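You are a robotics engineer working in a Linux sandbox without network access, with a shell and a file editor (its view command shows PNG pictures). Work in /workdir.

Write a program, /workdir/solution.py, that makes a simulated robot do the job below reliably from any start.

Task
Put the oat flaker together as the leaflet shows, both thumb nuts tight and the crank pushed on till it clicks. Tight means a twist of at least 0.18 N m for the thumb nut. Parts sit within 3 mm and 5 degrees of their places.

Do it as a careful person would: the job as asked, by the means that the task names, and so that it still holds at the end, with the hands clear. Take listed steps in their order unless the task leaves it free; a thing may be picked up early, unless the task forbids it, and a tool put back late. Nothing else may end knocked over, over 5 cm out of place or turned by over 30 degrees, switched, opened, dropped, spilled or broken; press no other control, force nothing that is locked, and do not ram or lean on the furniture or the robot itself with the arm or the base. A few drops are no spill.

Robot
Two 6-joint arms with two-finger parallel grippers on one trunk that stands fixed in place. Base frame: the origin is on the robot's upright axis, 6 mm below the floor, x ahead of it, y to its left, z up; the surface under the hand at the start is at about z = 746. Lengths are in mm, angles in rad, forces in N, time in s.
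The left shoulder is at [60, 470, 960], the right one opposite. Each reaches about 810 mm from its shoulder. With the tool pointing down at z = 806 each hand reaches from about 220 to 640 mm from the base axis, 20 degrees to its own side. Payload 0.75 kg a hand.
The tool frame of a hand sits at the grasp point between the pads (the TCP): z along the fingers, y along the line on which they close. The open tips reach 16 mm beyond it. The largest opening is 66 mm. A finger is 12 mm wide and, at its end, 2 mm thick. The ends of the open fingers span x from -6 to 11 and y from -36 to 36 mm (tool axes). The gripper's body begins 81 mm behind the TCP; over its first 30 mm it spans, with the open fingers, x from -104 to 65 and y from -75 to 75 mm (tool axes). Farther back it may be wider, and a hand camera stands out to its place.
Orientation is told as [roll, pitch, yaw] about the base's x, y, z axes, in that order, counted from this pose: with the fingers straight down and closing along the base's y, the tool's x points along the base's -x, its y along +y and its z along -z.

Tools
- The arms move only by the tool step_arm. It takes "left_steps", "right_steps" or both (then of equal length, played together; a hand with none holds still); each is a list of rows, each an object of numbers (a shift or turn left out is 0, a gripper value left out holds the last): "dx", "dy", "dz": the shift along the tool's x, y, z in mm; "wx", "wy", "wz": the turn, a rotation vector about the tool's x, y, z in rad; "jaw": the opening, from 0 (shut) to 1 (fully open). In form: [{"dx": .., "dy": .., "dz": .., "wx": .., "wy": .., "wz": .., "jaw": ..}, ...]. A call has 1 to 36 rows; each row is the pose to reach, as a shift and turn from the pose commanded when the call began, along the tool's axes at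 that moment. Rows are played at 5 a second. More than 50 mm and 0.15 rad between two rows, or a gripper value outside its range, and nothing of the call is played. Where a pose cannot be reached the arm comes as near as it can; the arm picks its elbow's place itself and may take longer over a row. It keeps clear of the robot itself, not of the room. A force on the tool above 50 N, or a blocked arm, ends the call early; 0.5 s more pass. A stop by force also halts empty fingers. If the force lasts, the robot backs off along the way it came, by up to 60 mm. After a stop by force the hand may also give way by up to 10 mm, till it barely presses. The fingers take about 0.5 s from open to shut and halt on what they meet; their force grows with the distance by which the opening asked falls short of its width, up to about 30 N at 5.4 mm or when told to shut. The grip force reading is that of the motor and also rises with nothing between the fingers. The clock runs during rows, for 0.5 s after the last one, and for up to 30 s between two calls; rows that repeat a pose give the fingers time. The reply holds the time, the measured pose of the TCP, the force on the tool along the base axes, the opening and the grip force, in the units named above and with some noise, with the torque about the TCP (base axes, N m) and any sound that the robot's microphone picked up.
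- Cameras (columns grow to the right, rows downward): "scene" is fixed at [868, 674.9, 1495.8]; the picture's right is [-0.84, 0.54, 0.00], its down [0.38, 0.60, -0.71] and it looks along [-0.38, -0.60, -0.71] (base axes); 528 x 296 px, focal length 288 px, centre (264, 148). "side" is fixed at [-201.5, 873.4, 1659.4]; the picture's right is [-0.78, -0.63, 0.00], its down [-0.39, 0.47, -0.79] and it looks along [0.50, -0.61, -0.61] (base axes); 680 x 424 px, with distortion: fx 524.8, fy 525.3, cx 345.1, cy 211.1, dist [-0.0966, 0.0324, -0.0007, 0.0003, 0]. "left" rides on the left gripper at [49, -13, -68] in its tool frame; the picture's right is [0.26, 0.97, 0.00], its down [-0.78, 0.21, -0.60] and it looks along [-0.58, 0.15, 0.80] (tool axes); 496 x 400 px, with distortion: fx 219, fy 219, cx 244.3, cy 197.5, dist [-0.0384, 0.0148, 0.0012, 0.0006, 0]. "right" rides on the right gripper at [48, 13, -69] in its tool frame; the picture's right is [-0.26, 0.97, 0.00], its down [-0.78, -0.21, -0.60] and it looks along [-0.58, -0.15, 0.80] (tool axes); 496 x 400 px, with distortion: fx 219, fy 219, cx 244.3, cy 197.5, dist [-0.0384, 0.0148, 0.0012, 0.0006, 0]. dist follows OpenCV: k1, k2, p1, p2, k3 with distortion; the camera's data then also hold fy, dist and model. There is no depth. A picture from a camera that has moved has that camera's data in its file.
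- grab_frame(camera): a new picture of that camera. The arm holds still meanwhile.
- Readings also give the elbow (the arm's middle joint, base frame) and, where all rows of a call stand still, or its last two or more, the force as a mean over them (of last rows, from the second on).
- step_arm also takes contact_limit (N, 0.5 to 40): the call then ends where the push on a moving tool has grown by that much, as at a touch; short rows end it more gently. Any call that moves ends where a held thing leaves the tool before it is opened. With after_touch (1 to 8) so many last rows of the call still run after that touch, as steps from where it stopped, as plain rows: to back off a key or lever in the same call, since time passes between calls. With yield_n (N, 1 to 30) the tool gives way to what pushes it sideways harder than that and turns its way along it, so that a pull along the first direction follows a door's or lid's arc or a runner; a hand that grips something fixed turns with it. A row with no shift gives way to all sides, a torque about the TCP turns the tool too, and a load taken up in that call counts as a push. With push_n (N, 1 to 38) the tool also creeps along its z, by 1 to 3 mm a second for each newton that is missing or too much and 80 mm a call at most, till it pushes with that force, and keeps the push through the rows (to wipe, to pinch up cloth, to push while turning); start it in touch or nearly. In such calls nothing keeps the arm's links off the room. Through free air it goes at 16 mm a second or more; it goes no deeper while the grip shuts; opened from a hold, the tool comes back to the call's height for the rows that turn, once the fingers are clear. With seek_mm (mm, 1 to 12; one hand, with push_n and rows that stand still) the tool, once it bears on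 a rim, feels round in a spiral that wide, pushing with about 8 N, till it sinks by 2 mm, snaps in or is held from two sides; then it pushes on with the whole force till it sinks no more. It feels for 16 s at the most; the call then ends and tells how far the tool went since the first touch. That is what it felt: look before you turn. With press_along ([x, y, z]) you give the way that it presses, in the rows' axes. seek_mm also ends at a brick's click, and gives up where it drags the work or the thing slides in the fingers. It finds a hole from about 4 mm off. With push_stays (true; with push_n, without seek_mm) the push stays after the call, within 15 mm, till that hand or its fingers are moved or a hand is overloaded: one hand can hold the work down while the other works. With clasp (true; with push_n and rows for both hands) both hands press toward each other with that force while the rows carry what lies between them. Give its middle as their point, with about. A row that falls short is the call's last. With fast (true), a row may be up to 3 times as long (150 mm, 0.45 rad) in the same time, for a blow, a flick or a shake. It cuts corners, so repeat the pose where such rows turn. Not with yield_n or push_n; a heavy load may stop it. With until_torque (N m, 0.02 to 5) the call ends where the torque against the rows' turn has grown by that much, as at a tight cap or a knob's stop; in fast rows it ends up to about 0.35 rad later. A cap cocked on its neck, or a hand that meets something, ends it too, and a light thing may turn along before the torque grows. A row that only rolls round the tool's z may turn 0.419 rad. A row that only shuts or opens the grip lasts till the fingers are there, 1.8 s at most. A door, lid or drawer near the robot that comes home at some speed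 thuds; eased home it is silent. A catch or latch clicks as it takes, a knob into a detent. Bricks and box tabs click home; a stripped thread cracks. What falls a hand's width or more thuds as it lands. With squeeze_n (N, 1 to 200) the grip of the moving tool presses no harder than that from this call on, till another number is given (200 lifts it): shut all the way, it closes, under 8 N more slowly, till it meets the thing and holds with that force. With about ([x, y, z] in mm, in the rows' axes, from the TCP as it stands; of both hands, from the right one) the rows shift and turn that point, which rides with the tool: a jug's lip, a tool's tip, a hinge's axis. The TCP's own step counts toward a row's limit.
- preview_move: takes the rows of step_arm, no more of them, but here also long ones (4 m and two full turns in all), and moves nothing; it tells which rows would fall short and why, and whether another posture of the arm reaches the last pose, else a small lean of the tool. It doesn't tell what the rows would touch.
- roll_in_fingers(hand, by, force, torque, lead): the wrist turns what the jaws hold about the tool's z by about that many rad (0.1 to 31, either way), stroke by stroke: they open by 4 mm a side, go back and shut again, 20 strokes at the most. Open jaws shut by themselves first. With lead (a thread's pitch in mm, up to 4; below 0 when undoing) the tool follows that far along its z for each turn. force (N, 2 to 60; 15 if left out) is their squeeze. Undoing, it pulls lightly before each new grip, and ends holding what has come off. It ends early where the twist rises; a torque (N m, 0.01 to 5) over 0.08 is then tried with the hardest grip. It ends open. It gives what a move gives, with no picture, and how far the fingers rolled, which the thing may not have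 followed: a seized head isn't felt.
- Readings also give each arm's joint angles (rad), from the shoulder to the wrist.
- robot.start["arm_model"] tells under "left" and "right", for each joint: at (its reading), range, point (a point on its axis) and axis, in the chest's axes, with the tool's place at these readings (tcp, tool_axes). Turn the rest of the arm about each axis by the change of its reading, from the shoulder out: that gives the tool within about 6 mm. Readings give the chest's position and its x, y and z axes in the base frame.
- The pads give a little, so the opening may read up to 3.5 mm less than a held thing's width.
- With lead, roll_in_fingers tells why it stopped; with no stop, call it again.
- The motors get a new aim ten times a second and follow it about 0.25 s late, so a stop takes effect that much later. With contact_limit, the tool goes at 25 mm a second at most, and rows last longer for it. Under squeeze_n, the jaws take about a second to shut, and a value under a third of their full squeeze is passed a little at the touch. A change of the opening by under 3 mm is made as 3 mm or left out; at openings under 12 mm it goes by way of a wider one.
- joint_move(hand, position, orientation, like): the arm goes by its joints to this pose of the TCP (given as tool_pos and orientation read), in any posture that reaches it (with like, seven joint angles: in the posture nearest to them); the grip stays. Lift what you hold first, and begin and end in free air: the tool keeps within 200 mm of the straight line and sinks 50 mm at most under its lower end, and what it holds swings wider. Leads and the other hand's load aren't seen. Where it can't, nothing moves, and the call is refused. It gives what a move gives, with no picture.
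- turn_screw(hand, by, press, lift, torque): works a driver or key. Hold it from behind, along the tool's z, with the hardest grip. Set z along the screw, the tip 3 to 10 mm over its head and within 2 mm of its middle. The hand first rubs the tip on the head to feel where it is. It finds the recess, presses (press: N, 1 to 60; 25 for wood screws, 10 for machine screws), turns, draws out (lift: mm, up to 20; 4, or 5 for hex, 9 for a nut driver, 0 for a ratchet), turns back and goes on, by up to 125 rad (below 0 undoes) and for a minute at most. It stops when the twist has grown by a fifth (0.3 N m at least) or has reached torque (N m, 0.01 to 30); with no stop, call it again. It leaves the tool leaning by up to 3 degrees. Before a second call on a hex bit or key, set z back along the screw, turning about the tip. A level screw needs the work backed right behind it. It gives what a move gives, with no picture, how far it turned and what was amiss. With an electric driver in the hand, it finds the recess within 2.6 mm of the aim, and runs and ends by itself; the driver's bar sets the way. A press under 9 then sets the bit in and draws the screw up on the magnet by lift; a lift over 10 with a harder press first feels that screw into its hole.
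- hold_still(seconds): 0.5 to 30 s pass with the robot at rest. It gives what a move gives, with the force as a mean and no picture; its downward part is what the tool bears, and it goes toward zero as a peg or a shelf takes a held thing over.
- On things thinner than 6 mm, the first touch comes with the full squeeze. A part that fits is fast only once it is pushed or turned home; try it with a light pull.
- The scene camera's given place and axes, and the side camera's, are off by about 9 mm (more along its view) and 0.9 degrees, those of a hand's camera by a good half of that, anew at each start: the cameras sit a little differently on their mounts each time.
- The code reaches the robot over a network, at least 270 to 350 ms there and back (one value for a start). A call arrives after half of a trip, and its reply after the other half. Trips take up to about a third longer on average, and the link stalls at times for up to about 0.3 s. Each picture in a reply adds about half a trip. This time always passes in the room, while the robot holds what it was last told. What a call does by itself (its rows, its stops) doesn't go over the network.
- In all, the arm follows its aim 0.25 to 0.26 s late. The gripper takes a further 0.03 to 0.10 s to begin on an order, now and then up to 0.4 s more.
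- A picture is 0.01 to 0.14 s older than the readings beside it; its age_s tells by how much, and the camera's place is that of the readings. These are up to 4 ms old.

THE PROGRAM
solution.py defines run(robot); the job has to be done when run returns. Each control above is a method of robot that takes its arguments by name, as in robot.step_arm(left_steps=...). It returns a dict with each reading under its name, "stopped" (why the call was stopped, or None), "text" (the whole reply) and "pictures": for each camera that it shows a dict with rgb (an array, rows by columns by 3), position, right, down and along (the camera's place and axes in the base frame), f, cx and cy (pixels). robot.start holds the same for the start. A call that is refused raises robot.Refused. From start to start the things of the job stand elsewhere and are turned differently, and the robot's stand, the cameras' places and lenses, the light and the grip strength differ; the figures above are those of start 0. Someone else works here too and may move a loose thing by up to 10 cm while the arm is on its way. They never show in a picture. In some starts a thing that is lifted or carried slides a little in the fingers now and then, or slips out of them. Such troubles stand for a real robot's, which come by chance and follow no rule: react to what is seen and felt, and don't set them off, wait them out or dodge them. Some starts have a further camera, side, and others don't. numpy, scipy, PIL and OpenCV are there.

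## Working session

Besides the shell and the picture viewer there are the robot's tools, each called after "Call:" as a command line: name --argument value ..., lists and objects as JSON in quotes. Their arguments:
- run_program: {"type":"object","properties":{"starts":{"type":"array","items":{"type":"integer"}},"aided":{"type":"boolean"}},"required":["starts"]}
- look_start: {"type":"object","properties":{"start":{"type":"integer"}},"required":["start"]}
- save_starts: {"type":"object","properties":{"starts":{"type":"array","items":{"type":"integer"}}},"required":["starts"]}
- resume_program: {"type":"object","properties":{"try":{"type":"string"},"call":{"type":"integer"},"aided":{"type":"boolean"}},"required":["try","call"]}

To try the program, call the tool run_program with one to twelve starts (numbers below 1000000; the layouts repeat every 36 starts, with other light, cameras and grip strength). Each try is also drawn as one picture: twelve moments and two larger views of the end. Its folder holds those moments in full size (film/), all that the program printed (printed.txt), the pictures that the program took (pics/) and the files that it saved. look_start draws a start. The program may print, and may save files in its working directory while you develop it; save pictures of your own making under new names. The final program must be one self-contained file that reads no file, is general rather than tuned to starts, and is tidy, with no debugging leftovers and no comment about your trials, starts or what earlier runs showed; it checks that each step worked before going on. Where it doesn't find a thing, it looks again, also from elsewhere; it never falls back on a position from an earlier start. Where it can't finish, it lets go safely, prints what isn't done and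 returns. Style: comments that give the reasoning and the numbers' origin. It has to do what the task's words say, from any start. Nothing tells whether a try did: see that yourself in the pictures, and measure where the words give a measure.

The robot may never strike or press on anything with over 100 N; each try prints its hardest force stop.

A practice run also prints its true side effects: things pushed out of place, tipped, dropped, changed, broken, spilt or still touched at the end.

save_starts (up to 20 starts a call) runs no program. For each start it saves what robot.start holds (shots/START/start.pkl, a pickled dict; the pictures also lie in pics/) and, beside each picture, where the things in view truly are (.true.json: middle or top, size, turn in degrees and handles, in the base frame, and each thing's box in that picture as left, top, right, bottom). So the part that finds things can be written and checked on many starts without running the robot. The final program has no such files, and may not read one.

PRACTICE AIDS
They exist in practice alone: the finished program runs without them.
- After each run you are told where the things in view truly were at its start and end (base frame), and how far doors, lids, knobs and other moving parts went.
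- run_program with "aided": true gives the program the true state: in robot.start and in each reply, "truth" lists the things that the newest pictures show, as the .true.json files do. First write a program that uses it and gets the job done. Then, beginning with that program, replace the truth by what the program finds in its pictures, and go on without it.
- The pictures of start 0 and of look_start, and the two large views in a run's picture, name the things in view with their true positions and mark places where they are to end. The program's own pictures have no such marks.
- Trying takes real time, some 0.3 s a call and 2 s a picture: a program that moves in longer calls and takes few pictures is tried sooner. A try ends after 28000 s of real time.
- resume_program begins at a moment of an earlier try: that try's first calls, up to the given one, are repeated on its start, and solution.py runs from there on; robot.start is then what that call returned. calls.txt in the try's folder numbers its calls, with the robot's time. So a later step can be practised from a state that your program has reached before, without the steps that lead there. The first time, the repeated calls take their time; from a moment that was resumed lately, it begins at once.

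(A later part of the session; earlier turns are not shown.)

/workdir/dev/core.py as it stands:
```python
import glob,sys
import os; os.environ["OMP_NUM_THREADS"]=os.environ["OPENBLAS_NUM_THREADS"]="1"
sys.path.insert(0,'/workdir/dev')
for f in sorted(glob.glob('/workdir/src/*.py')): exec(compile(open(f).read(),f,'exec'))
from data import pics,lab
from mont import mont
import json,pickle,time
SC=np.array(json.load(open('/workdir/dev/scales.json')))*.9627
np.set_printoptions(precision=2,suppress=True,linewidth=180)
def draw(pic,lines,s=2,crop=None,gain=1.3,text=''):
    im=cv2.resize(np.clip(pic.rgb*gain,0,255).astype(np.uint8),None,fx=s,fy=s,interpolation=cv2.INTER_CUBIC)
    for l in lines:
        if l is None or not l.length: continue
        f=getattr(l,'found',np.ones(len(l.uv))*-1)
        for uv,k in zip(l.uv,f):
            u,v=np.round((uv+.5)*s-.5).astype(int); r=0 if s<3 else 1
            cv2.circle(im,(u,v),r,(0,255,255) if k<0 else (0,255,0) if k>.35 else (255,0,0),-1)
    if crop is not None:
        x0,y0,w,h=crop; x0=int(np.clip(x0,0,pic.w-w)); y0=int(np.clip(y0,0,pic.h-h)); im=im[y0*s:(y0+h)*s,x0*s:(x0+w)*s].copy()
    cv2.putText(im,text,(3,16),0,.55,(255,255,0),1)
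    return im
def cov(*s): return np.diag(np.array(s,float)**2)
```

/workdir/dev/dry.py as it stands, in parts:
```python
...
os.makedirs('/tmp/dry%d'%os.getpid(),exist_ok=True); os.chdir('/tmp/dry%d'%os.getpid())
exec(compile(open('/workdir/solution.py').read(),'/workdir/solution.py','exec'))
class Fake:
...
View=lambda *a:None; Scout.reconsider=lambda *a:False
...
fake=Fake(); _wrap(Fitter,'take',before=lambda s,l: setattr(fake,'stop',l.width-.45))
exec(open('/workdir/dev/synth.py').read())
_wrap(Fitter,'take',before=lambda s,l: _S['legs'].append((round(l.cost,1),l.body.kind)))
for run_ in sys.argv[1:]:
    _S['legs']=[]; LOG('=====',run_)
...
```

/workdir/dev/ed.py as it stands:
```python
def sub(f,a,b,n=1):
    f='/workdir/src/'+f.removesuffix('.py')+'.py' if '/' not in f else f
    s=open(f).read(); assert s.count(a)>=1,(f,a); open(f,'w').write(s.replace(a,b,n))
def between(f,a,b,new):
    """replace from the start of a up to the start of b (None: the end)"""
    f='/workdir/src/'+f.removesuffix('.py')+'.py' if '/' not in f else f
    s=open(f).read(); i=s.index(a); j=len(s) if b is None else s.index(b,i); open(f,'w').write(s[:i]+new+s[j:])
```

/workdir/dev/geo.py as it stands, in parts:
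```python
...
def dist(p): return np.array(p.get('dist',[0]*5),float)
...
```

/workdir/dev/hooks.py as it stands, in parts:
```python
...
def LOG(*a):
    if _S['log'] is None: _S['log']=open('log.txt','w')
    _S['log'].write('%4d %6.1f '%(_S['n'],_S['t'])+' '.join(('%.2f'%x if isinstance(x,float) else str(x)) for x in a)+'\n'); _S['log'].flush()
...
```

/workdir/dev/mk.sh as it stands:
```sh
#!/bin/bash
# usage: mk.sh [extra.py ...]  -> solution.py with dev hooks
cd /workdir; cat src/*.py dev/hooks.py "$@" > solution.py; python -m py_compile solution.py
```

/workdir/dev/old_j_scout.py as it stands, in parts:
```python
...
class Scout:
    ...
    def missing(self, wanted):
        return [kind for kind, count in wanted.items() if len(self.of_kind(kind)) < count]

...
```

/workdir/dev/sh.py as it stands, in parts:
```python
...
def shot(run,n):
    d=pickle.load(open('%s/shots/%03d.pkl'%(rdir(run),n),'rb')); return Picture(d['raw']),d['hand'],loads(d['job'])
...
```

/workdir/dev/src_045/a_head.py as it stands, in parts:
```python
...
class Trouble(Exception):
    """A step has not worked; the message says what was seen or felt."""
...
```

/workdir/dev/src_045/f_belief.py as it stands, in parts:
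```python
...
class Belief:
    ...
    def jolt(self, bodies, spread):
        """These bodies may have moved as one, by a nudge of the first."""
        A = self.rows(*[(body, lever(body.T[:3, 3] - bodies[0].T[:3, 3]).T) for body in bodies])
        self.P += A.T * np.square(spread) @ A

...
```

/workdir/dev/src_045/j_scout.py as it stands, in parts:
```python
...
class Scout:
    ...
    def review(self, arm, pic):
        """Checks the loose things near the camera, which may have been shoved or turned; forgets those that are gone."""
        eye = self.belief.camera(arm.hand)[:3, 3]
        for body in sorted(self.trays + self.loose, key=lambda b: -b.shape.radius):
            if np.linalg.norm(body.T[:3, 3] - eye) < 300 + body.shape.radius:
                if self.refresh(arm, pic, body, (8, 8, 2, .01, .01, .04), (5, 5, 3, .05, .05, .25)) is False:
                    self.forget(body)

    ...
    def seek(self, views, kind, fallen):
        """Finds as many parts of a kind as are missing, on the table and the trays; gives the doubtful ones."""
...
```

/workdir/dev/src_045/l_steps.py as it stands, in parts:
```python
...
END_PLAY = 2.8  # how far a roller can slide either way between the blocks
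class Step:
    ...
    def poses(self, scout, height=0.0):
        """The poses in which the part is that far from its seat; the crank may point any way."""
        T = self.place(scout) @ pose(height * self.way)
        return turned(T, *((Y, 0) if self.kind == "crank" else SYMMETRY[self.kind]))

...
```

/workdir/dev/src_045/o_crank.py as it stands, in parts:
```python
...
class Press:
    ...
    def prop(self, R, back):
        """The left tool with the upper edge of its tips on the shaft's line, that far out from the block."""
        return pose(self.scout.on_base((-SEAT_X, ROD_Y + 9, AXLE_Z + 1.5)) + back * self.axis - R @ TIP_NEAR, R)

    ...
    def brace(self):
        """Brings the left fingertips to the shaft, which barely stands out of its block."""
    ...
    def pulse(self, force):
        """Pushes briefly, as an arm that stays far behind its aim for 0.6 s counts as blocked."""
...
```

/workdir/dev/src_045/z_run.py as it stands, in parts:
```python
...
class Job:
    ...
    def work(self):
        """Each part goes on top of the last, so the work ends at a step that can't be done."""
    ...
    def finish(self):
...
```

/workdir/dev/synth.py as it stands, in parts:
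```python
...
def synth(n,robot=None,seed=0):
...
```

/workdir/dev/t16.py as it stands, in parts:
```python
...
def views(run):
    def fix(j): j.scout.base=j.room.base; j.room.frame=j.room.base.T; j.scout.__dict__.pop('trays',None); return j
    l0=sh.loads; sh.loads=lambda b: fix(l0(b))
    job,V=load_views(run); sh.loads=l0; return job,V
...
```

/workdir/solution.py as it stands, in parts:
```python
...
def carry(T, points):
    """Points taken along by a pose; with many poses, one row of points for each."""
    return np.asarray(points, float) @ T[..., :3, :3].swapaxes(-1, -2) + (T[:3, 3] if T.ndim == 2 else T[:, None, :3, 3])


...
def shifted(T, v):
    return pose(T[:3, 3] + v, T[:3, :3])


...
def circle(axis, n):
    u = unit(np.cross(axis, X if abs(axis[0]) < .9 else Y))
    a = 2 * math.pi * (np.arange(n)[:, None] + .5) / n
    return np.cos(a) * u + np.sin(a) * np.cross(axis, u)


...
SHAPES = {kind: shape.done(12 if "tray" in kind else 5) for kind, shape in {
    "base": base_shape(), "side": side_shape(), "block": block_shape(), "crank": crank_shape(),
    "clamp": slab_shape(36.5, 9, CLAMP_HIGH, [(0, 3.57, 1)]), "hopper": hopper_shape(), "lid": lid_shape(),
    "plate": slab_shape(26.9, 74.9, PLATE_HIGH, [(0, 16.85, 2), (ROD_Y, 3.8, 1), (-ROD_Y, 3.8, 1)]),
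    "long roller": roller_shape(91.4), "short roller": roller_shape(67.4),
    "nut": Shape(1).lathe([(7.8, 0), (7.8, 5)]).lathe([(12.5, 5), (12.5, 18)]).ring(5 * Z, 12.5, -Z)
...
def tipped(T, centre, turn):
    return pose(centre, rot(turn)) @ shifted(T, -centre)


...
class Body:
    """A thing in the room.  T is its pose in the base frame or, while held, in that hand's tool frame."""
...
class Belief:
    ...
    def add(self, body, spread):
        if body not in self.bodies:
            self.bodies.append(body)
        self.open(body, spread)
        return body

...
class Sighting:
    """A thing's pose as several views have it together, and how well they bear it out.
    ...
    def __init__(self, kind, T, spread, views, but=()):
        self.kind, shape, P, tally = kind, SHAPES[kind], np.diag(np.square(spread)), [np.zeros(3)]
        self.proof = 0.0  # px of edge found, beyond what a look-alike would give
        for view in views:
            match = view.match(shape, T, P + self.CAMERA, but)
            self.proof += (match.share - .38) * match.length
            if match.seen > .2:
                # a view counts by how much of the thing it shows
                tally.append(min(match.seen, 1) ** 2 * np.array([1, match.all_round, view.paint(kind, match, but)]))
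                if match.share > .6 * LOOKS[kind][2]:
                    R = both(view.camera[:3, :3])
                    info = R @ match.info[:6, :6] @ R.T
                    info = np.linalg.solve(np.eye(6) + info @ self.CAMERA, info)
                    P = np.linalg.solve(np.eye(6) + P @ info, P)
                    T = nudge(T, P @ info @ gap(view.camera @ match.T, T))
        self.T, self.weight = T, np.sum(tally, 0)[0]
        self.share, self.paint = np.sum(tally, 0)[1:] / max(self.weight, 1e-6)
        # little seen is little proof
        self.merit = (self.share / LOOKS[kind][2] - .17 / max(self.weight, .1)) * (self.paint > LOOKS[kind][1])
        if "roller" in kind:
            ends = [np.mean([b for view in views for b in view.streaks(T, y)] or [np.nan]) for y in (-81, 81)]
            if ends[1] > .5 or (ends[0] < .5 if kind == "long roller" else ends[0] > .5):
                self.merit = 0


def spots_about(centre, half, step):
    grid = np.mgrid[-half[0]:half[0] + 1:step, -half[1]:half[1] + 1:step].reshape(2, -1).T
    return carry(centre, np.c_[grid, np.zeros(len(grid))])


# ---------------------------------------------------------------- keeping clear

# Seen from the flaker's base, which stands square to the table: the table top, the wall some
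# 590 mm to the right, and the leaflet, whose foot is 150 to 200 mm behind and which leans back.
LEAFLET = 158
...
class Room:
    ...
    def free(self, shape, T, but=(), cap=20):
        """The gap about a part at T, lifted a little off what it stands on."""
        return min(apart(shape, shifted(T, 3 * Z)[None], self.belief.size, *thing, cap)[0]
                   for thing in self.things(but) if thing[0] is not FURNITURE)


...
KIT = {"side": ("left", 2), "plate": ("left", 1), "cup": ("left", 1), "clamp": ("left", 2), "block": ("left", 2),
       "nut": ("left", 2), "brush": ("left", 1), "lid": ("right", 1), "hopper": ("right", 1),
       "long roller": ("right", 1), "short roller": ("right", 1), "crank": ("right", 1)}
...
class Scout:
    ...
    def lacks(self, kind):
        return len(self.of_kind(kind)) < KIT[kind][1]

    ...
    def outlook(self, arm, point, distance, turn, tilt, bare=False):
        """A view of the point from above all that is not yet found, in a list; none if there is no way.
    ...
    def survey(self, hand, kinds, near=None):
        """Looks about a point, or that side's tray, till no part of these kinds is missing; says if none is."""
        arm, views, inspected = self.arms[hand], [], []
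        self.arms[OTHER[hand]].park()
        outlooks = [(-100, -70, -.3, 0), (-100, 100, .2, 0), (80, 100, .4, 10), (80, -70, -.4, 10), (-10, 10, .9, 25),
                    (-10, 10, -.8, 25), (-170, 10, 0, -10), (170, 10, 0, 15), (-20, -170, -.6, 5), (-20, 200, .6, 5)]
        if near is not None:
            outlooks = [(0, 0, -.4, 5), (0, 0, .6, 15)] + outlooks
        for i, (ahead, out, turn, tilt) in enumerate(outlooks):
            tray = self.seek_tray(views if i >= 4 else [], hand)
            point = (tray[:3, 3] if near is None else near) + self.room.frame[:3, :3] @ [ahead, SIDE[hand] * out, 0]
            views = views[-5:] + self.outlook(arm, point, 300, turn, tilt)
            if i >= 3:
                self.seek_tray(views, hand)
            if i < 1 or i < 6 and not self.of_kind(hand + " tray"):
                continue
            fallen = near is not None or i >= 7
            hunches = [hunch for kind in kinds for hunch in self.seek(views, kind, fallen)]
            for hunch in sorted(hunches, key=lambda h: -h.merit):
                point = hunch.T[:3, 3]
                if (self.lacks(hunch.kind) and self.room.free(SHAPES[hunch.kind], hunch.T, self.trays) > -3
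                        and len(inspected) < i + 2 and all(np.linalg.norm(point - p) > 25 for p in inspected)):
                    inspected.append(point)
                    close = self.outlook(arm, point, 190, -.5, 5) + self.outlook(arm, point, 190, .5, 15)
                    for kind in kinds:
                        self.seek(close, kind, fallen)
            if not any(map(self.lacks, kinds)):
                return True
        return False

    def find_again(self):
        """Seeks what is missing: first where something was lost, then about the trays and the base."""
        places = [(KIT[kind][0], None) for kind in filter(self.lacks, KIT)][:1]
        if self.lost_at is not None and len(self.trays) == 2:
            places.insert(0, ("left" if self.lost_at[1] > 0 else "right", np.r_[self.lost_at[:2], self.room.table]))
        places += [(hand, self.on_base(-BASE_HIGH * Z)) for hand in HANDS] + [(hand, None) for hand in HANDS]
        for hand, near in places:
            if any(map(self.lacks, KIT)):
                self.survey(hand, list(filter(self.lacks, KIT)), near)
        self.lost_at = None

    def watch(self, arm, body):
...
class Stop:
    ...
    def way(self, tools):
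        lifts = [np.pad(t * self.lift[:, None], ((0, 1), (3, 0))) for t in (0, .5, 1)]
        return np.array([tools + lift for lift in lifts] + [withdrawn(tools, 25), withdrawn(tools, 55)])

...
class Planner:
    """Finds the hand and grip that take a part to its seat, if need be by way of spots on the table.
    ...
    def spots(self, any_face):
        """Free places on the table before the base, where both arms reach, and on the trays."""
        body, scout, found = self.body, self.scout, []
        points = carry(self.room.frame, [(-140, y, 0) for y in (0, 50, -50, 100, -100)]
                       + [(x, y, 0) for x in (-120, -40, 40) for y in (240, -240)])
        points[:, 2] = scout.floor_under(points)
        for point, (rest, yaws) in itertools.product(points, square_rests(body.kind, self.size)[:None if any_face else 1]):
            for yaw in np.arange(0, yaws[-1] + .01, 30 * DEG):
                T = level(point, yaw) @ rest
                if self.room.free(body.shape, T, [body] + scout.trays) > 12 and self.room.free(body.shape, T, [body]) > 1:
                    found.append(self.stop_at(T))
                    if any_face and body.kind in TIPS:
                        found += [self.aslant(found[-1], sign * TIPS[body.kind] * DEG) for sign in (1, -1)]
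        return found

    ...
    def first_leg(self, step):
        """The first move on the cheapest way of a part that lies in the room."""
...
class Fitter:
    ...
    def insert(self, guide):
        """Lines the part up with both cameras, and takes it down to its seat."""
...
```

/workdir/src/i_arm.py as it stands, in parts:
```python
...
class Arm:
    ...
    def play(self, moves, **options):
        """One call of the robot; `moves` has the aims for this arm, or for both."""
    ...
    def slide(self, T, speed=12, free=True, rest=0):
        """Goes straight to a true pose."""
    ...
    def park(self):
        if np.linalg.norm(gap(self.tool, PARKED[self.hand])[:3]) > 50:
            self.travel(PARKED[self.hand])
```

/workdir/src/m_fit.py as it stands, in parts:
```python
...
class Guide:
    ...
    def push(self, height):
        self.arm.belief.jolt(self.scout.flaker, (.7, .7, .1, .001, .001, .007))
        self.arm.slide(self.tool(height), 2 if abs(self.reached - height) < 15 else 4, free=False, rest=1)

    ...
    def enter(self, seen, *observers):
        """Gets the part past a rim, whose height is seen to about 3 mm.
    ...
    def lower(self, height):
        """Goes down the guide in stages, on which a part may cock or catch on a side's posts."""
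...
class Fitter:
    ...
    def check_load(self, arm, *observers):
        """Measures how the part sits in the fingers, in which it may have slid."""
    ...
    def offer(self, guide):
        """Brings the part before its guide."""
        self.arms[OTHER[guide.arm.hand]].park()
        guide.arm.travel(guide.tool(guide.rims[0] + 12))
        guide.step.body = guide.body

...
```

```bash
cd /workdir; cp -r src dev/src_046; cp solution.py /tmp/sol_046.py; cat > /tmp/e.py <<'EOF'
import sys; sys.path.insert(0,'/workdir/dev')
from ed import *
sub('k_plan',"""                       + [(x, y, 0) for x in (-120, -40, 40) for y in (240, -240)])
""","""                       + [(x, y, 0) for x in (-120, -40, 40) for y in (240, -240)]
                       + [(x, y, 0) for x in (-80, 0, 40) for y in (-270, -310)] * (body.kind == "crank"))
""")
sub('k_plan',"""                if self.room.free(body.shape, T, [body] + scout.trays) > 12 and self.room.free(body.shape, T, [body]) > 1:
""","""                # a tray's floor is always near, so room from its rim and holders is tried by shifts
                if self.room.free(body.shape, T, [body] + scout.trays) > 12 and all(
                        self.room.free(body.shape, shifted(T, 11 * way), [body], 2) > 1 for way in circle(Z, 4)):
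""")
sub('j_scout','''        """Looks about a point, or that side's tray, till no part of these kinds is missing; says if none is."""
''','''        """Looks about a point, or that side's tray, till no part of these kinds is missing.

        Gives the doubtful sightings that were looked at closely, each with those views.
        """
''')
sub('j_scout',"""                        and len(inspected) < i + 2 and all(np.linalg.norm(point - p) > 25 for p in inspected)):
                    inspected.append(point)
                    close = self.outlook(arm, point, 190, -.5, 5) + self.outlook(arm, point, 190, .5, 15)
""","""                        and len(inspected) < i + 2 and all(math.dist(point, h.T[:3, 3]) > 25 for h, _ in inspected)):
                    close = self.outlook(arm, point, 190, -.5, 5) + self.outlook(arm, point, 190, .5, 15)
                    inspected.append((hunch, close))
""")
sub('j_scout',"""            if not any(map(self.lacks, kinds)):
                return True
        return False
""","""            if not any(map(self.lacks, kinds)):
                break
        return inspected
""")
sub('j_scout',"""        for hand, near in places:
            if any(map(self.lacks, KIT)):
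                self.survey(hand, list(filter(self.lacks, KIT)), near)
        self.lost_at = None
""","""        aslant = []
        for hand, near in places:
            if any(map(self.lacks, KIT)):
                inspected = self.survey(hand, list(filter(self.lacks, KIT)), near)
                aslant += [hunch.aslant(views) for hunch, views in inspected if self.lacks(hunch.kind)]
        # what lies flat nowhere may have come down on a holder or another part
        for best in sorted(aslant, key=lambda s: -s.merit):
            if best.merit > .72 and self.lacks(best.kind) and self.room.free(SHAPES[best.kind], best.T, self.trays) > -3:
                self.belief.add(Body(best.kind, best.T), (3, 3, 2, .08, .08, .05))
        self.lost_at = None
""")
sub('g_search',"""                self.merit = 0

""","""                self.merit = 0

    def aslant(self, views):
        \"\"\"The best sighting of the thing if it may lean any way.\"\"\"
        best = self
        for lean in (.2, .1):
            middle = carry(best.T, SHAPES[self.kind].middle)
            best = max((Sighting(self.kind, tipped(best.T, middle, 2 * lean * axis), (5, 5, 6, lean, lean, .15), views)
                        for axis in circle(Z, 6)), key=lambda s: s.merit)
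        return best

""")
EOF
python /tmp/e.py; dev/mk.sh
sed -e "s#^for run_ in sys.argv\[1:\]:#for run_ in []:#" -e "s#open('/workdir/solution.py')#open(os.environ['SOL'])#" dev/dry.py > dev/drycrank.py; cat >> dev/drycrank.py <<'EOF'
out=[]
for n in range(36):
    job=_S['job']=synth(n,None,1); sc=job.scout
    for st in job.steps:
        b=[b for b in sc.loose if b.kind==st.kind][0]
        if st.kind=='crank': break
        b.T=st.poses(sc)[0]; b.fitted=True; st.body=b
    t=time.time(); leg=Planner(sc,b).first_leg(st); bold=''
    if not leg: leg=Planner(sc,b,True).first_leg(st); bold='B'
    out.append('%d:%s%s%s(%.0fs)'%(n,leg and '%.1f'%leg.cost,bold,'' if not leg or leg.spot is None else 's',time.time()-t))
print(' '.join(out))
EOF
sed -n '/def poses/,/def /p' src/l_steps.py | head -8; (SOL=/tmp/sol_046.py python dev/drycrank.py > /tmp/a.txt 2>&1 & SOL=/workdir/solution.py python dev/drycrank.py > /tmp/b.txt 2>&1; wait); tail -3 /tmp/a.txt /tmp/b.txt 2>/dev/null || (cat /tmp/a.txt /tmp/b.txt)
```

```text
    def poses(self, scout, height=0.0):
        """The poses in which the part is that far from its seat; the crank may point any way."""
        T = self.place(scout) @ pose(height * self.way)
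        return turned(T, *((Y, 0) if self.kind == "crank" else SYMMETRY[self.kind]))

    def ends(self, scout):
0:4.5s(2s) 1:4.2(2s) 2:9.3Bs(20s) 3:4.6s(4s) 4:4.2s(3s) 5:1.5(0s) 6:1.8(0s) 7:2.6(0s) 8:2.0(0s) 9:4.3s(4s) 10:1.7(0s) 11:1.6(0s) 12:8.8s(3s) 13:4.2s(4s) 14:7.7s(6s) 15:4.7s(4s) 16:2.1(0s) 17:2.4(0s) 18:2.6(0s) 19:2.2(0s) 20:2.2(0s) 21:5.1s(2s) 22:8.2Bs(16s) 23:4.6s(4s) 24:6.7s(4s) 25:1.3(0s) 26:4.0s(4s) 27:6.1s(6s) 28:4.2s(3s) 29:7.3s(4s) 30:1.7(0s) 31:4.5s(4s) 32:7.5s(4s) 33:4.7s(3s) 34:2.5(0s) 35:1.8(0s)
0:4.6s(2s) 1:4.2(2s) 2:9.2Bs(21s) 3:4.6s(5s) 4:4.2s(5s) 5:1.5(0s) 6:1.8(0s) 7:2.6(0s) 8:2.0(0s) 9:4.3s(4s) 10:1.7(0s) 11:1.6(0s) 12:8.8s(4s) 13:4.2s(5s) 14:7.3s(7s) 15:4.7s(5s) 16:2.1(0s) 17:2.4(0s) 18:2.6(0s) 19:2.2(0s) 20:2.2(0s) 21:5.1s(2s) 22:8.2Bs(18s) 23:4.6s(5s) 24:6.7s(5s) 25:1.3(0s) 26:4.0s(6s) 27:6.1s(11s) 28:4.2s(3s) 29:7.2s(6s) 30:1.7(0s) 31:4.5s(5s) 32:7.4s(5s) 33:4.7s(4s) 34:2.5(0s) 35:1.8(0s)
```

```bash
cd /workdir; cat > dev/t52.py <<'EOF'
from sh import *
np.set_printoptions(precision=2,suppress=True,linewidth=200)
run='046_start62'; V={}
for n in [170,171,172,173,174]:
    pic,hand,job=shot(run,n); job.scout.review(job.arms[hand],pic); V[n]=View(job.belief,hand,pic)
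sc=job.scout
h=sc.seek([V[170],V[171],V[172]],'crank',True)[0]; b=h.aslant([V[173],V[174]]); print(b.merit,b.T)
body=job.belief.add(Body('crank',b.T),(3,3,2,.08,.08,.05)); st=[s for s in job.steps if s.kind=='crank'][0]
leg=Planner(sc,body).first_leg(st); print(leg and (leg.cost,leg.spot,leg.tool))
EOF
(cd dev; python t52.py); (timeout 560 python dev/dry.py 0 2 4 6 8 10 12 14 > /tmp/a.txt 2>&1 & timeout 560 python dev/dry.py 20 22 24 26 28 30 32 34 > /tmp/b.txt 2>&1; wait); cat /tmp/a.txt /tmp/b.txt; ls runs/046_start62/cp; cat dev/ex5.py
```

```text
0.7922334218290601 [[   0.48   -0.87   -0.06  420.76]
 [  -0.27   -0.08   -0.96 -356.12]
 [   0.83    0.48   -0.27  755.22]
 [   0.      0.      0.      1.  ]]
(np.float64(3.7488448425016734), array([[   0.  ,   -0.87,   -0.5 ,  401.76],
       [   0.  ,    0.5 ,   -0.87, -334.95],
       [   1.  ,    0.  ,    0.  ,  746.74],
       [   0.  ,    0.  ,    0.  ,    1.  ]]), array([[  -0.93,    0.06,   -0.37,  432.52],
       [  -0.05,    0.96,    0.27, -358.55],
       [   0.37,    0.27,   -0.89,  761.2 ],
       [   0.  ,    0.  ,    0.  ,    1.  ]]))
0 ok calls 677 sim 2016 cpu 37 legs 20 []  
2 ok calls 662 sim 1919 cpu 61 legs 22 [(8.6, 'clamp')]  
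4 ok calls 697 sim 2052 cpu 48 legs 25 []  
6 ok calls 704 sim 2076 cpu 55 legs 24 [(10.9, 'clamp')]  
8 ok calls 656 sim 1940 cpu 39 legs 19 []  
10 ok calls 855 sim 2488 cpu 62 legs 26 [] NOT DONE  crank /tmp/dry16255
12 ok calls 639 sim 1880 cpu 36 legs 18 [(8.8, 'crank')]  
14 ok calls 632 sim 1840 cpu 47 legs 19 []  
20 ok calls 620 sim 1811 cpu 33 legs 17 []  
22 ok calls 689 sim 2004 cpu 49 legs 24 [(7.4, 'clamp'), (7.3, 'crank')]  
24 ok calls 699 sim 2019 cpu 49 legs 25 [(10.9, 'block')]  
26 ok calls 650 sim 1928 cpu 41 legs 20 [(7.2, 'clamp')]  
28 ok calls 645 sim 1896 cpu 50 legs 20 [(8.7, 'block')]  
30 ok calls 648 sim 1910 cpu 33 legs 19 []  
32 ok calls 648 sim 1872 cpu 44 legs 21 [(7.4, 'crank')]  
34 ok calls 633 sim 1869 cpu 37 legs 19 []  
0045.pkl
0068.pkl
0101.pkl
0117.pkl
0152.pkl
0176.pkl
0193.pkl
0219.pkl
0249.pkl
0279.pkl
0301.pkl
0319.pkl
0344.pkl
0371.pkl
0545.pkl
0563.pkl
0675.pkl
0699.pkl
0720.pkl
0735.pkl
0923.pkl
1069.pkl
1221.pkl
1345.pkl
def run(robot):
    a=A(robot); rng=np.random.default_rng(2)
    TT=robot.start['truth']; T={}
    for t in TT: T.setdefault(t['name'],[]).append(np.array(t['centre']))
    z0=748
    for h,sg in(('left',1),('right',-1)):
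        a.jm(h,[330,sg*330,1050],rpy([0,0,0]))
    # own fingers over the bright table
    for h,sg in(('left',1),('right',-1)):
        a.tag='own'
        R=tool(-sg*.6,-.3); p=np.array([300,-20.+sg*70,850]); a.goq(h,ik(h,p+[0,0,150],R)); a.goq(h,ik(h,p,R))
        for j in (1,.8,.6,.4,.27,.1,0,1):
            a.play(h,[(p,R)]*4,jaw=j); a.pic(h); print(h,j,a.last[h+'_gripper_width'],a.last[h+'_grasp_force'])
        a.goq(h,ik(h,p+[0,0,150],R)); a.goq(h,ik(h,[330,sg*330,1050],rpy([0,0,0])))
    # left gripper seen by the right camera
    a.tag='grip'
    P=np.array([330,-100,950.]); Rl=tool(-1.05,1.45); X=P-Rl[:,2]*70; best=None
    for i in range(20000):
        Rr=tool(rng.uniform(-1,2.5),rng.uniform(-.3,1.6),rng.uniform(-3.2,3.2)); pr=lookpose('right',X,Rr,rng.uniform(230,260),-.3); q=ik('right',pr,Rr)
        if not okq(q) or abs(q[3])>2 or abs(q[4])<.25: continue
        d=X-pr-Rr@camtool('right')[0]; d/=np.linalg.norm(d); sc=abs(d@Rl[:,2])+d[2]
        if best is None or sc<best[0]: best=(sc,pr,Rr,d)
    _,pr,Rr,d=best; print(pr,d,ik('right',pr,Rr),ik('left',P,Rl))
    Q=lambda h,p,R: ik(h,p,R,np.array([0,0,1.5,0,0,0]))
    a.goq('right',Q('right',pr,Rr)); a.goq('left',Q('left',P+[-60,100,80],Rl)); a.goq('left',Q('left',P,Rl))
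    for j,rolls in ((1,(0,.8,1.57,2.3,-.8,-1.57,-2.3)),(.27,(-1.57,-.8,0,.8,1.57,2.3))):
        for roll in rolls:
            q=Q('left',P,Rl); q[5]=np.clip(q[5]+roll,-3,3); a.goq('left',q,jaw=j,hold=2); a.pic('right'); a.log[-1]['other']=a.last
    a.goq('left',Q('left',P+[-60,100,80],Rl),jaw=1)
    for h,sg in(('left',1),('right',-1)): a.goq(h,ik(h,[330,sg*330,1050],rpy([0,0,0])))
    boxes=[(np.array(t['centre'][:2]),max(t['size'][:2]+([t['size'][2]] if t['tilt']>45 else []))/2,t['foot_top_z'][1]) for t in TT]+[(np.array([491,-16]),125,770),(np.array([491,40]),5,910),(np.array([491,-72]),5,910)]
    g=[(x,y,z) for x in np.linspace(-104,65,7) for y in np.linspace(-75,75,6) for z in(-81,-111)]+[(x,y,z) for x in(-40,0,40) for y in(-40,0,40) for z in(-150,-200,-240)]+[(x*f+(1-f)*x0,y*(36+f*30),16-97*f) for f in(0,.3,.6) for y in(-1,1) for x,x0 in((-25,-6),(35,11))]+[(70,0,-60)]
    g=np.array(g,float)
    def safe(p,R):
        w=g@R.T+p
        if w[:,2].min()<z0+35 or w[:,0].max()>680 or ((w[:,0]<215)&(w[:,2]<880)).any(): return False
        return not any(((np.linalg.norm(w[:,:2]-c,axis=1)<r+28)&(w[:,2]<top+32)).any() for c,r,top in boxes)
    for h,sg in(('left',1),('right',-1)):
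        for name in (['flaker side','bearing block','thumb nut','flake cup','flaker brush','top plate'] if h=='left' else ['long roller','short roller','crank','hopper','hopper lid']):
            X=T[name][-1]; a.tag=name; C=[]
            for tries in range(6000):
                R=tool(rng.uniform(-2.2,2.2),rng.uniform(0,1.0),rng.uniform(-.3,.3))
                p=lookpose(h,X,R,rng.uniform(110,230),rng.uniform(-.3,.1))
                q=ik(h,p,R)
                if not okq(q) or abs(q[3])>2 or abs(q[4])<.25 or not safe(p,R): continue
                c=p+R@camtool(h)[0]-X; C.append((c[2]/np.linalg.norm(c)+np.linalg.norm(c)/600,c/np.linalg.norm(c),p,R,q))
            C.sort(key=lambda c:c[0]); pick=[]
            for c in C:
                if all(c[1]@o[1]<.85 for o in pick) and len(pick)<3: pick.append(c)
            for c in pick:
                p,R,q=c[2:]; up=ik(h,p+[0,0,190],R,q)
                if up is None: up=q.copy(); up[1]-=.35
                qq=ik(h,*a.cmd[h],qread(h,a.last))
                if a.cmd[h][0][2]<980:
                    q2=ik(h,a.cmd[h][0]+[0,0,190],a.cmd[h][1],qq)
                    if q2 is None: q2=qq.copy(); q2[1]-=.35
                    a.goq(h,q2,step=45,rstep=.14)
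                a.goq(h,up,step=45,rstep=.14); a.goq(h,q,hold=1); a.pic(h)
        qq=ik(h,*a.cmd[h],qread(h,a.last)); qq[1]-=.35; a.goq(h,qq)
        a.goq(h,ik(h,[330,sg*330,1050],rpy([0,0,0])))
    a.save()
```

```bash
cd /workdir; awk '/===== 10/{f=1} /===== 12/{f=0} f' /tmp/dry16255/log.txt | awk '/attempt crank/{f=1} f' | grep -E "TAKE|TROUBLE|NOROUTE|NOLINE|BRACE|Error" | cut -c1-220 | head -24
```

```text
 594 1746.4 TAKE crank right cost 1.7 tilt 32 w 20.1 spot None
 603 1774.9 BRACE aim -2.0 out -2.0 aside 0.0 [ 0.48 -1.93 -0.01]
 611 1790.7 BRACE aim -2.0 out -2.0 aside 0.0 [ 0.48 -1.93 -0.01]
 614 1797.2    NOROUTE 2 3.6 hand-plate (all 3.6) at [446.  82. 857.]
 614 1797.2    NOROUTE 64 -2.9 hand-plate (all -2.9) at [446.  82. 868.]
 614 1797.2    NOROUTE 67 -2.9 hand-plate (all -2.9) at [446.  82. 868.]
 614 1797.2    NOROUTE q [-0.45  0.83  1.7  -1.87  1.27  2.56] [-0.32 -0.21  1.77  0.    1.58 -0.32]
 614 1797.2 TROUBLE the left arm finds no clear way
 623 1827.9 TAKE crank right cost 1.6 tilt 32 w 20.1 spot None
 632 1857.2 BRACE aim -2.0 out -2.0 aside 0.0 [ 0.48 -1.94 -0.01]
 640 1873.0 BRACE aim -2.0 out -2.0 aside 0.0 [ 0.48 -1.94 -0.01]
 643 1879.5    NOROUTE 2 3.6 hand-plate (all 3.6) at [446.  82. 857.]
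 643 1879.5    NOROUTE 64 -2.9 hand-plate (all -2.9) at [446.  82. 868.]
 643 1879.5    NOROUTE 67 -2.9 hand-plate (all -2.9) at [446.  82. 868.]
 643 1879.5    NOROUTE q [-0.45  0.83  1.7  -1.87  1.27  2.56] [-0.32 -0.21  1.77  0.    1.58 -0.32]
 643 1879.5 TROUBLE the left arm finds no clear way
 652 1910.2 TAKE crank right cost 1.6 tilt 32 w 20.1 spot None
 661 1939.5 BRACE aim -2.0 out -2.0 aside 0.0 [ 0.48 -1.94 -0.01]
 669 1955.3 BRACE aim -2.0 out -2.0 aside 0.0 [ 0.48 -1.94 -0.01]
 672 1961.8    NOROUTE 2 3.6 hand-plate (all 3.6) at [446.  82. 857.]
 672 1961.8    NOROUTE 64 -2.9 hand-plate (all -2.9) at [446.  82. 868.]
 672 1961.8    NOROUTE 67 -2.9 hand-plate (all -2.9) at [446.  82. 868.]
 672 1961.8    NOROUTE q [-0.45  0.83  1.7  -1.87  1.27  2.56] [-0.32 -0.21  1.77  0.    1.58 -0.32]
 672 1961.8 TROUBLE the left arm finds no clear way
```

```bash
cd /workdir; cat src/l_steps.py; grep -n "class Trouble" -A14 src/a_head.py; grep -h -E "PULL|SEAT crank" runs/04[56]_start*/log.txt | awk '{print $3,$4,$5,$6}' | tr '\n' ';'; grep -l RESUME dev/*.py | head -20
```

```text
# ---------------------------------------------------------------- the leaflet

GROOVE, RECESS, BLOCK_Z = 6.5, 5.0, 80.0
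AXLE_Z, CLAMP_Z = BLOCK_Z + SEAT_FLOOR + SHAFT, BLOCK_Z + BLOCK_HIGH
PLATE_Z = CLAMP_Z + CLAMP_HIGH
NUT_Z = PLATE_Z + PLATE_HIGH
HOPPER_Z = NUT_Z - 15
THREAD = 6.1  # how far above its seat a nut's thread takes; the pitch is 1 mm
END_PLAY = 2.8  # how far a roller can slide either way between the blocks


class Step:
    """A part's seat on the base.  It comes in against `way`, and has to pass `rims` that far before the seat.

    `drop` is how far before the seat the hand's way may end, where the fingers have no room to go on.
    """

    def __init__(self, kind, seat, *rims, drop=0.0, way=Z):
        self.kind, self.seat, self.drop, self.way = kind, np.array(seat, float), drop, way
        self.mouth, self.rims = rims[0], rims
        self.name = kind if KIT[kind][1] == 1 else ("left " if seat[1] > 0 else "right ") + kind
        self.body = None  # the part, once it has come to its guide
        self.done, self.turns = False, 0.0

    def place(self, scout):
        return scout.base.T @ pose(self.seat * scout.belief.size)

    def poses(self, scout, height=0.0):
        """The poses in which the part is that far from its seat; the crank may point any way."""
        T = self.place(scout) @ pose(height * self.way)
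        return turned(T, *((Y, 0) if self.kind == "crank" else SYMMETRY[self.kind]))

    def ends(self, scout):
        """The poses in which the part may be let go, and its straight way out from there."""
        return self.poses(scout, self.drop), scout.base.T[:3, :3] @ self.way * (self.mouth * scout.belief.size + 12)

    def miss(self, scout, T):
        """How far a pose is from the seat: along the way, across it, and by what angle."""
        local, (axis, steps) = inv(self.place(scout)) @ T, SYMMETRY[self.kind]
        if steps == 2:
            angle = min(np.linalg.norm(gap(T, seat)[3:]) for seat in self.poses(scout))
        else:
            axis = Y if self.kind == "crank" else axis
            angle = math.acos(np.clip(axis @ local[:3, :3] @ axis, -1, 1))
        return local[:3, 3] @ self.way, np.linalg.norm(np.cross(local[:3, 3], self.way)), angle

    def near(self, scout, T):
        """Whether a part at T is in its guide, or lies over it."""
        height, aside, _ = self.miss(scout, T)
        return aside < 30 and -8 < height < self.mouth + 25

    def threads(self, scout, T):
        """Whether a part at T is on the rod, so that it can't fall off."""
        height, aside, _ = self.miss(scout, T)
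        return self.seat[2] + self.mouth > ROD_TOP - 1 > self.seat[2] and height < self.mouth * scout.belief.size - 4 and aside < 5


def leaflet():
    def pair(kind, z, *rims, drop=0.0):
        return [Step(kind, (0, y, z), ROD_TOP - z, *rims, drop=drop) for y in (ROD_Y, -ROD_Y)]

    # The two rollers are one step; with the rear one in first, the hand can lean away from it.
    # First a roller's ends have to pass between the blocks, then its shafts into their slots.
    rollers = [Step(kind, (x, 0, AXLE_Z), 22, 10.5, drop=2) for kind, x in (("short roller", SEAT_X), ("long roller", -SEAT_X))]
    return ([Step("cup", (0, 0, -RECESS), RECESS)] + pair("side", -GROOVE, GROOVE) + pair("block", BLOCK_Z) + rollers
            + pair("clamp", CLAMP_Z, drop=3) + [Step("plate", (0, 0, PLATE_Z), ROD_TOP - PLATE_Z)]
            + pair("nut", NUT_Z, drop=THREAD) + [Step("hopper", (0, 0, HOPPER_Z), 15), Step("lid", (0, 0, HOPPER_Z + 79), 7)]
            + [Step("crank", (-SEAT_X, -76, AXLE_Z), 15.4 + END_PLAY, drop=-END_PLAY - .7, way=-Y), Step("brush", SOCKET, 21.7)])


98:class Trouble(Exception):
99-    """A step has not worked; the message says what was seen or felt."""
100-
101-
102-class Stopped(Trouble):
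103-    """The robot has ended a move early."""
104-
105-
106-class NoWay(Trouble):
107-    """A move was not begun, as there is no room or reach for it."""
SEAT crank height -0.4;SEAT crank height -0.2;SEAT crank height 0.0;SEAT crank height -0.4;SEAT crank height 1.2;SEAT crank height 0.6;SEAT crank height -0.5;SEAT crank height -0.4;SEAT crank height 0.5;SEAT crank height -1.3;SEAT crank height 0.0;SEAT crank height 0.4;SEAT crank height -0.4;SEAT crank height -1.2;SEAT crank height 0.2;SEAT crank height -0.3;SEAT crank height 0.3;SEAT crank height -0.6;SEAT crank height -0.1;SEAT crank height 0.5;SEAT crank height 1.4;SEAT crank height 0.6;SEAT crank height 1.4;dev/hooks.py
dev/x2.py
dev/x3.py
dev/x4.py
dev/x5.py
dev/x6.py
dev/x7.py
```

```bash
cd /workdir; cat > /tmp/e.py <<'EOF'
import sys; sys.path.insert(0,'/workdir/dev')
from ed import *
between('o_crank',"    def run(self):",None,'''    def ease(self):
        """Takes the left hand away, checks the crank and leaves the roller in the middle of its play."""
        guide = self.guide
        self.scout.belief.jolt(self.scout.flaker, (2, 2, .1, .001, .001, .02))
        self.left.slide(self.prop(self.lean, 25), 6, free=False)
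        self.left.park()
        guide.fitter.check_load(self.right)
        if not self.clicked:
            guide.push(END_PLAY + 12)  # a light pull, in case the click wasn't heard
            LOG('PULL', guide.reached)
            if guide.reached > END_PLAY + 2:
                raise Trouble("the crank doesn't click")
        side = np.sign(guide.reached)
        for beyond in np.arange(0, 12, 1.5):
            if side * guide.reached > .6:
                guide.push(-side * beyond)
        LOG('SEAT', 'crank', 'height %.1f' % guide.reached)

    def run(self):
        guide = self.guide
        guide.fitter.offer(guide)
        self.brace()
        self.right.heard = ""
        guide.enter(guide.rims[0])
        guide.lower(END_PLAY + 1)
        for force in range(8, 30, 3):
            # the hub slides easily up to its catch; if it doesn't, it isn't on the shaft
            if not self.clicked and (force < 15 or guide.reached < END_PLAY + 6):
                self.pulse(force)
        try:
            self.ease()
        except Trouble:
            # once it has clicked, it mustn't be pulled off for a new attempt
            if not (self.clicked and self.right.load):
                raise


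''')
EOF
python /tmp/e.py; dev/mk.sh; (timeout 560 python dev/dry.py 10 1 3 5 7 9 11 13 15 > /tmp/a.txt 2>&1 & timeout 560 python dev/dry.py 16 17 18 19 21 23 29 31 33 35 > /tmp/b.txt 2>&1; wait); cat /tmp/a.txt /tmp/b.txt; cat dev/x7.py; for d in $(ls -dt /tmp/dry* | head -2); do grep -E "=====|TROUBLE" $d/log.txt | cut -c13-80 | uniq -c | tr '\n' ';'; done
```

```text
10 ok calls 634 sim 1861 cpu 34 legs 19 []  
1 ok calls 653 sim 1923 cpu 35 legs 19 [(7.7, 'clamp')]  
3 ok calls 688 sim 2017 cpu 46 legs 24 [(12.3, 'block'), (8.3, 'clamp')]  
5 ok calls 632 sim 1863 cpu 42 legs 18 [(16.0, 'block')]  
7 ok calls 628 sim 1893 cpu 40 legs 19 []  
9 ok calls 653 sim 1919 cpu 39 legs 20 [(7.5, 'clamp')]  
11 ok calls 636 sim 1848 cpu 34 legs 18 []  
13 ok calls 647 sim 1888 cpu 37 legs 20 []  
15 ok calls 649 sim 1898 cpu 41 legs 20 []  
16 ok calls 655 sim 1941 cpu 37 legs 20 []  
17 ok calls 632 sim 1832 cpu 35 legs 18 []  
18 ok calls 641 sim 1877 cpu 36 legs 19 []  
19 ok calls 643 sim 1900 cpu 41 legs 19 [(8.5, 'block')]  
21 ok calls 695 sim 2051 cpu 38 legs 20 [(7.5, 'clamp')]  
23 ok calls 647 sim 1885 cpu 37 legs 20 []  
29 ok calls 661 sim 1917 cpu 48 legs 22 []  
31 ok calls 682 sim 1994 cpu 54 legs 24 []  
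33 ok calls 635 sim 1876 cpu 42 legs 20 []  
35 ok calls 642 sim 1895 cpu 32 legs 19 []  
RESUME='/workdir/runs/038_start53/cp/0522.pkl'
def resumed(job):
    step=[s for s in job.steps if s.name=='left nut'][0]; _S['kind']='nut'
    sp=Spanner(job.fitter,step); arm=sp.arm
    job.arms[OTHER[arm.hand]].park(); arm.opening=sp.width+12
    arm.travel(withdrawn(sp.tools(sp.axes)[sp.middle],30)); job.scout.glance(arm); arm.slide(sp.tools(sp.axes)[sp.middle],6)
    job.scout.glance(arm); LOG('AXES',len(sp.axes),sp.tilt)
    T0=sp.tools(sp.axes)[sp.middle]; c=carry(T0,PAD)
    arm.approach(T0,1); arm.grip(0)
    for a in list(range(4,81,4))+[100,80]+list(range(72,-1,-4)):
        r=arm.slide(tipped(T0,c,a*DEG*Z),12,free=False,rest=3)
        LOG('UNDO',a,'torque %.3f'%(-(r[arm.hand+'_moment']@arm.tool[:3,2])/math.cos(sp.tilt)),'w',arm.width)
        arm.look()
    arm.grip(40); arm.withdraw()
      1 ===== 10;      1 ===== 1;      1 ===== 3;      1 ===== 5;      1 ===== 7;      1 ===== 9;      1 ===== 11;      1 ===== 13;      1 ===== 15;      1 ===== 16;      1 ===== 17;      1 ===== 18;      1 ===== 19;      1 ===== 21;      1 ===== 23;      1 ===== 29;      1 ===== 31;      1 ===== 33;      1 ===== 35;
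```

```bash
cd /workdir; cat > dev/x10.py <<'EOF'
RESUME='/workdir/runs/046_start62/cp/0735.pkl'
def resumed(job):
    job.work(); job.finish()
EOF
dev/mk.sh dev/x10.py; sed -n '735,737p' runs/046_start62/calls.txt | cut -c1-150
```

```text
735 1904.0 s grab_frame
736 1906.6 s step_arm
737 1907.0 s grab_frame
```

Call:
resume_program --try "046_start62" --call 735 --aided true

```text
start 62: the program ran to its end; ended at 2331 s after 186 calls; force stops 0; side effects: none; picture: runs/047_start62/film.png
truly, at the start (base frame, mm): flaker side middle [595.0, 317.0, 794.0], turned -93.0 degrees; bearing block middle [598.0, 187.0, 746.0], turned -93.0 degrees; bearing clamp middle [441.0, 66.0, 739.0], turned -98.0 degrees; flaker side middle [592.0, 257.0, 794.0], turned -93.0 degrees; bearing block middle [665.0, 373.0, 741.0], turned 37.0 degrees; bearing clamp middle [485.0, 128.0, 744.0], turned -93.0 degrees; flake cup middle [478.0, 313.0, 762.0], turned -93.0 degrees; top plate middle [381.0, 179.0, 743.0], turned -93.0 degrees; flaker brush middle [471.0, 246.0, 794.0], turned -93.0 degrees; short roller middle [345.0, -335.0, 758.0], turned 177.0 degrees; long roller middle [419.0, -351.0, 758.0], turned 177.0 degrees; hopper middle [524.0, -279.0, 779.0], turned 98.0 degrees; hopper lid middle [537.0, -466.0, 755.0], turned -167.0 degrees; thumb nut middle [317.0, 252.0, 740.0], turned 123.0 degrees; thumb nut middle [369.0, 291.0, 745.0], turned -93.0 degrees; crank middle [367.0, -476.0, 747.0], turned -3.0 degrees
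truly, at the end (base frame, mm): flaker side middle [502.0, -28.0, 807.0], turned -93.0 degrees; bearing block middle [495.0, -139.0, 844.0], turned -92.0 degrees; bearing clamp middle [495.0, -140.0, 862.0], turned -93.0 degrees; flaker side middle [495.0, -139.0, 807.0], turned -93.0 degrees; bearing block middle [502.0, -28.0, 844.0], turned 88.0 degrees; bearing clamp middle [501.0, -28.0, 862.0], turned -94.0 degrees; flake cup middle [499.0, -83.0, 776.0], turned -35.0 degrees; top plate middle [498.0, -83.0, 877.0], turned -94.0 degrees; flaker brush middle [452.0, 3.0, 813.0], turned 115.0 degrees; short roller middle [516.0, -83.0, 848.0], turned -3.0 degrees; long roller middle [480.0, -97.0, 848.0], turned 177.0 degrees; hopper middle [498.0, -83.0, 912.0], turned 91.0 degrees; hopper lid middle [498.0, -82.0, 967.0], turned 100.0 degrees; thumb nut middle [495.0, -139.0, 893.0], turned -159.0 degrees; thumb nut middle [502.0, -28.0, 893.0], turned 72.0 degrees; crank middle [475.0, -192.0, 813.0], turned -3.0 degrees
The oat flaker is together
```

```bash
cd /workdir; grep -E "CHECKPOINT|TAKE|TROUBLE|FORGET|PRESS|SEAT|VERIFY|Error" runs/047_start62/log.txt | cut -c1-130; grep "TRUTH crank" runs/047_start62/log.txt | cut -c13- | uniq -c | head
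```

```text
 735    0.0 CHECKPOINT attempt crank cpu 2
 847 2169.7 TAKE crank right cost 3.6 tilt 21 w 21.5 spot [ 476. -399.  747.]
 864 2202.2 CHECKPOINT attempt crank cpu 71
 864 2202.2 TAKE crank right cost 0.5 tilt 32 w 21.5 spot None
 888 2252.9 PRESS 8 True [0.29 0.55 0.82] tips 3.7 0.9
 893 2264.4 SEAT crank height 1.2
 896 2269.3 VERIFY crank True up 1.6 aside 2.6 angle 1.3
 896 2269.3 CHECKPOINT attempt brush cpu 74
 896 2269.3 TAKE brush left cost 0.4 tilt 30 w 14.9 spot None
 917 2321.5 SEAT brush height 1.0
 920 2326.5 VERIFY brush True up 0.2 aside 0.8 angle 1.0
 921 2331.0 CHECKPOINT end cpu 77
     57   TRUTH crank [447.0, -318.0, 751.0] yaw 86.00 tilt 120 [713.0, 790.0]
      1   TRUTH crank [447.0, -316.0, 795.0] yaw 87.00 tilt 121 [756.0, 834.0]
      1   TRUTH crank [479.0, -353.0, 779.0] yaw 119.00 tilt 93 [761.0, 797.0]
      3   TRUTH crank [484.0, -353.0, 747.0] yaw 120.00 tilt 90 [736.0, 759.0]
      1   TRUTH crank [484.0, -351.0, 791.0] yaw 119.00 tilt 90 [780.0, 802.0]
      1   TRUTH crank [506.0, -224.0, 837.0] yaw -4.00 tilt 90 [814.0, 860.0]
      1   TRUTH crank [508.0, -218.0, 841.0] yaw -4.00 tilt 90 [818.0, 863.0]
      1   TRUTH crank [509.0, -192.0, 839.0] yaw -4.00 tilt 90 [817.0, 862.0]
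      1   TRUTH crank [474.0, -192.0, 813.0] yaw 176.00 tilt 90 [765.0, 860.0]
```

```bash
cd /workdir; cat > dev/final.sh <<'EOF'
#!/bin/bash
# the tidy build: no hooks, no LOG or #DEV lines
cd /workdir; cat src/*.py | grep -vE "^\s*LOG\(|#DEV" > solution.py; python -m py_compile solution.py
EOF
chmod +x dev/final.sh; dev/final.sh; wc solution.py; grep -nE "LOG|DEV|open\(|truth|pickle|import " solution.py | grep -v "belief.open\|def open"; python -m pyflakes solution.py 2>&1 | head; awk 'length>125' solution.py | wc -l; cat src/a_head.py
```

```text
  2855  19362 147604 solution.py
2:import collections
3:import contextlib
4:import itertools
5:import math
7:import cv2
8:import numpy as np
9:from scipy.spatial import ConvexHull
10:from scipy.spatial.transform import Rotation
783:            self.open(("zero", hand), [.025, .025, .025, .04, .03, .04])
784:            self.open(("give", hand), [0, .001, .002, .004, .004, 0])
785:            self.open(("play", hand), [self.PLAY] * 6)
786:            self.open(("seat", hand), [4, 4, 4, .006, .006, .006])
787:        self.open("size", [.03])
804:        self.open(body, spread)
python3.13: No module named pyflakes
4
"""Puts the oat flaker together.  Lengths are in mm, angles in rad."""
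import collections
import contextlib
import itertools
import math

import cv2
import numpy as np
from scipy.spatial import ConvexHull
from scipy.spatial.transform import Rotation

cv2.setNumThreads(1)
X, Y, Z = np.eye(3)
DEG = math.pi / 180
HANDS = ("left", "right")
OTHER = {"left": "right", "right": "left"}
SIDE = {"left": 1, "right": -1}


# ---------------------------------------------------------------- poses

def unit(v):
    return v / (np.linalg.norm(v, axis=-1, keepdims=True) + 1e-12)


def skew(v):
    return np.array([[0, -v[2], v[1]], [v[2], 0, -v[0]], [-v[1], v[0], 0]])


def rot(w):
    """Rotation matrix of a rotation vector."""
    return cv2.Rodrigues(np.asarray(w, float))[0]


def rotvec(R):
    return Rotation.from_matrix(R).as_rotvec()


def wrap(a, period=2 * math.pi):
    return (a + period / 2) % period - period / 2


def pose(p=(0, 0, 0), R=None):
    T = np.eye(4)
    T[:3, 3] = p
    if R is not None:
        T[:3, :3] = R
    return T


def inv(T):
    return np.linalg.inv(T)


def carry(T, points):
    """Points taken along by a pose; with many poses, one row of points for each."""
    return np.asarray(points, float) @ T[..., :3, :3].swapaxes(-1, -2) + (T[:3, 3] if T.ndim == 2 else T[:, None, :3, 3])


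def nudge(T, d):
    """T shifted by d[:3] and turned by d[3:6] about its own origin, both along the outer axes."""
    return pose(T[:3, 3] + d[:3], rot(d[3:6]) @ T[:3, :3])


def gap(A, B):
    """The nudge that takes B to A."""
    return np.r_[A[:3, 3] - B[:3, 3], rotvec(A[:3, :3] @ B[:3, :3].T)]


def lever(r):
    """How a nudge of one point shows at a point r farther on the same rigid thing."""
    A = np.eye(6)
    A[:3, 3:] = -skew(r)
    return A


def both(R):
    """Turns both halves of a nudge."""
    return np.kron(np.eye(2), R)


def shifted(T, v):
    return pose(T[:3, 3] + v, T[:3, :3])


def yaw_of(T):
    return math.atan2(T[1, 0] - T[0, 1], T[0, 0] + T[1, 1])


def level(p, yaw=0.0):
    return pose(p, rot(yaw * Z))


def between(A, B, t):
    return nudge(A, t * gap(B, A))


class Trouble(Exception):
    """A step has not worked; the message says what was seen or felt."""


class Stopped(Trouble):
    """The robot has ended a move early."""


class NoWay(Trouble):
    """A move was not begun, as there is no room or reach for it."""
```

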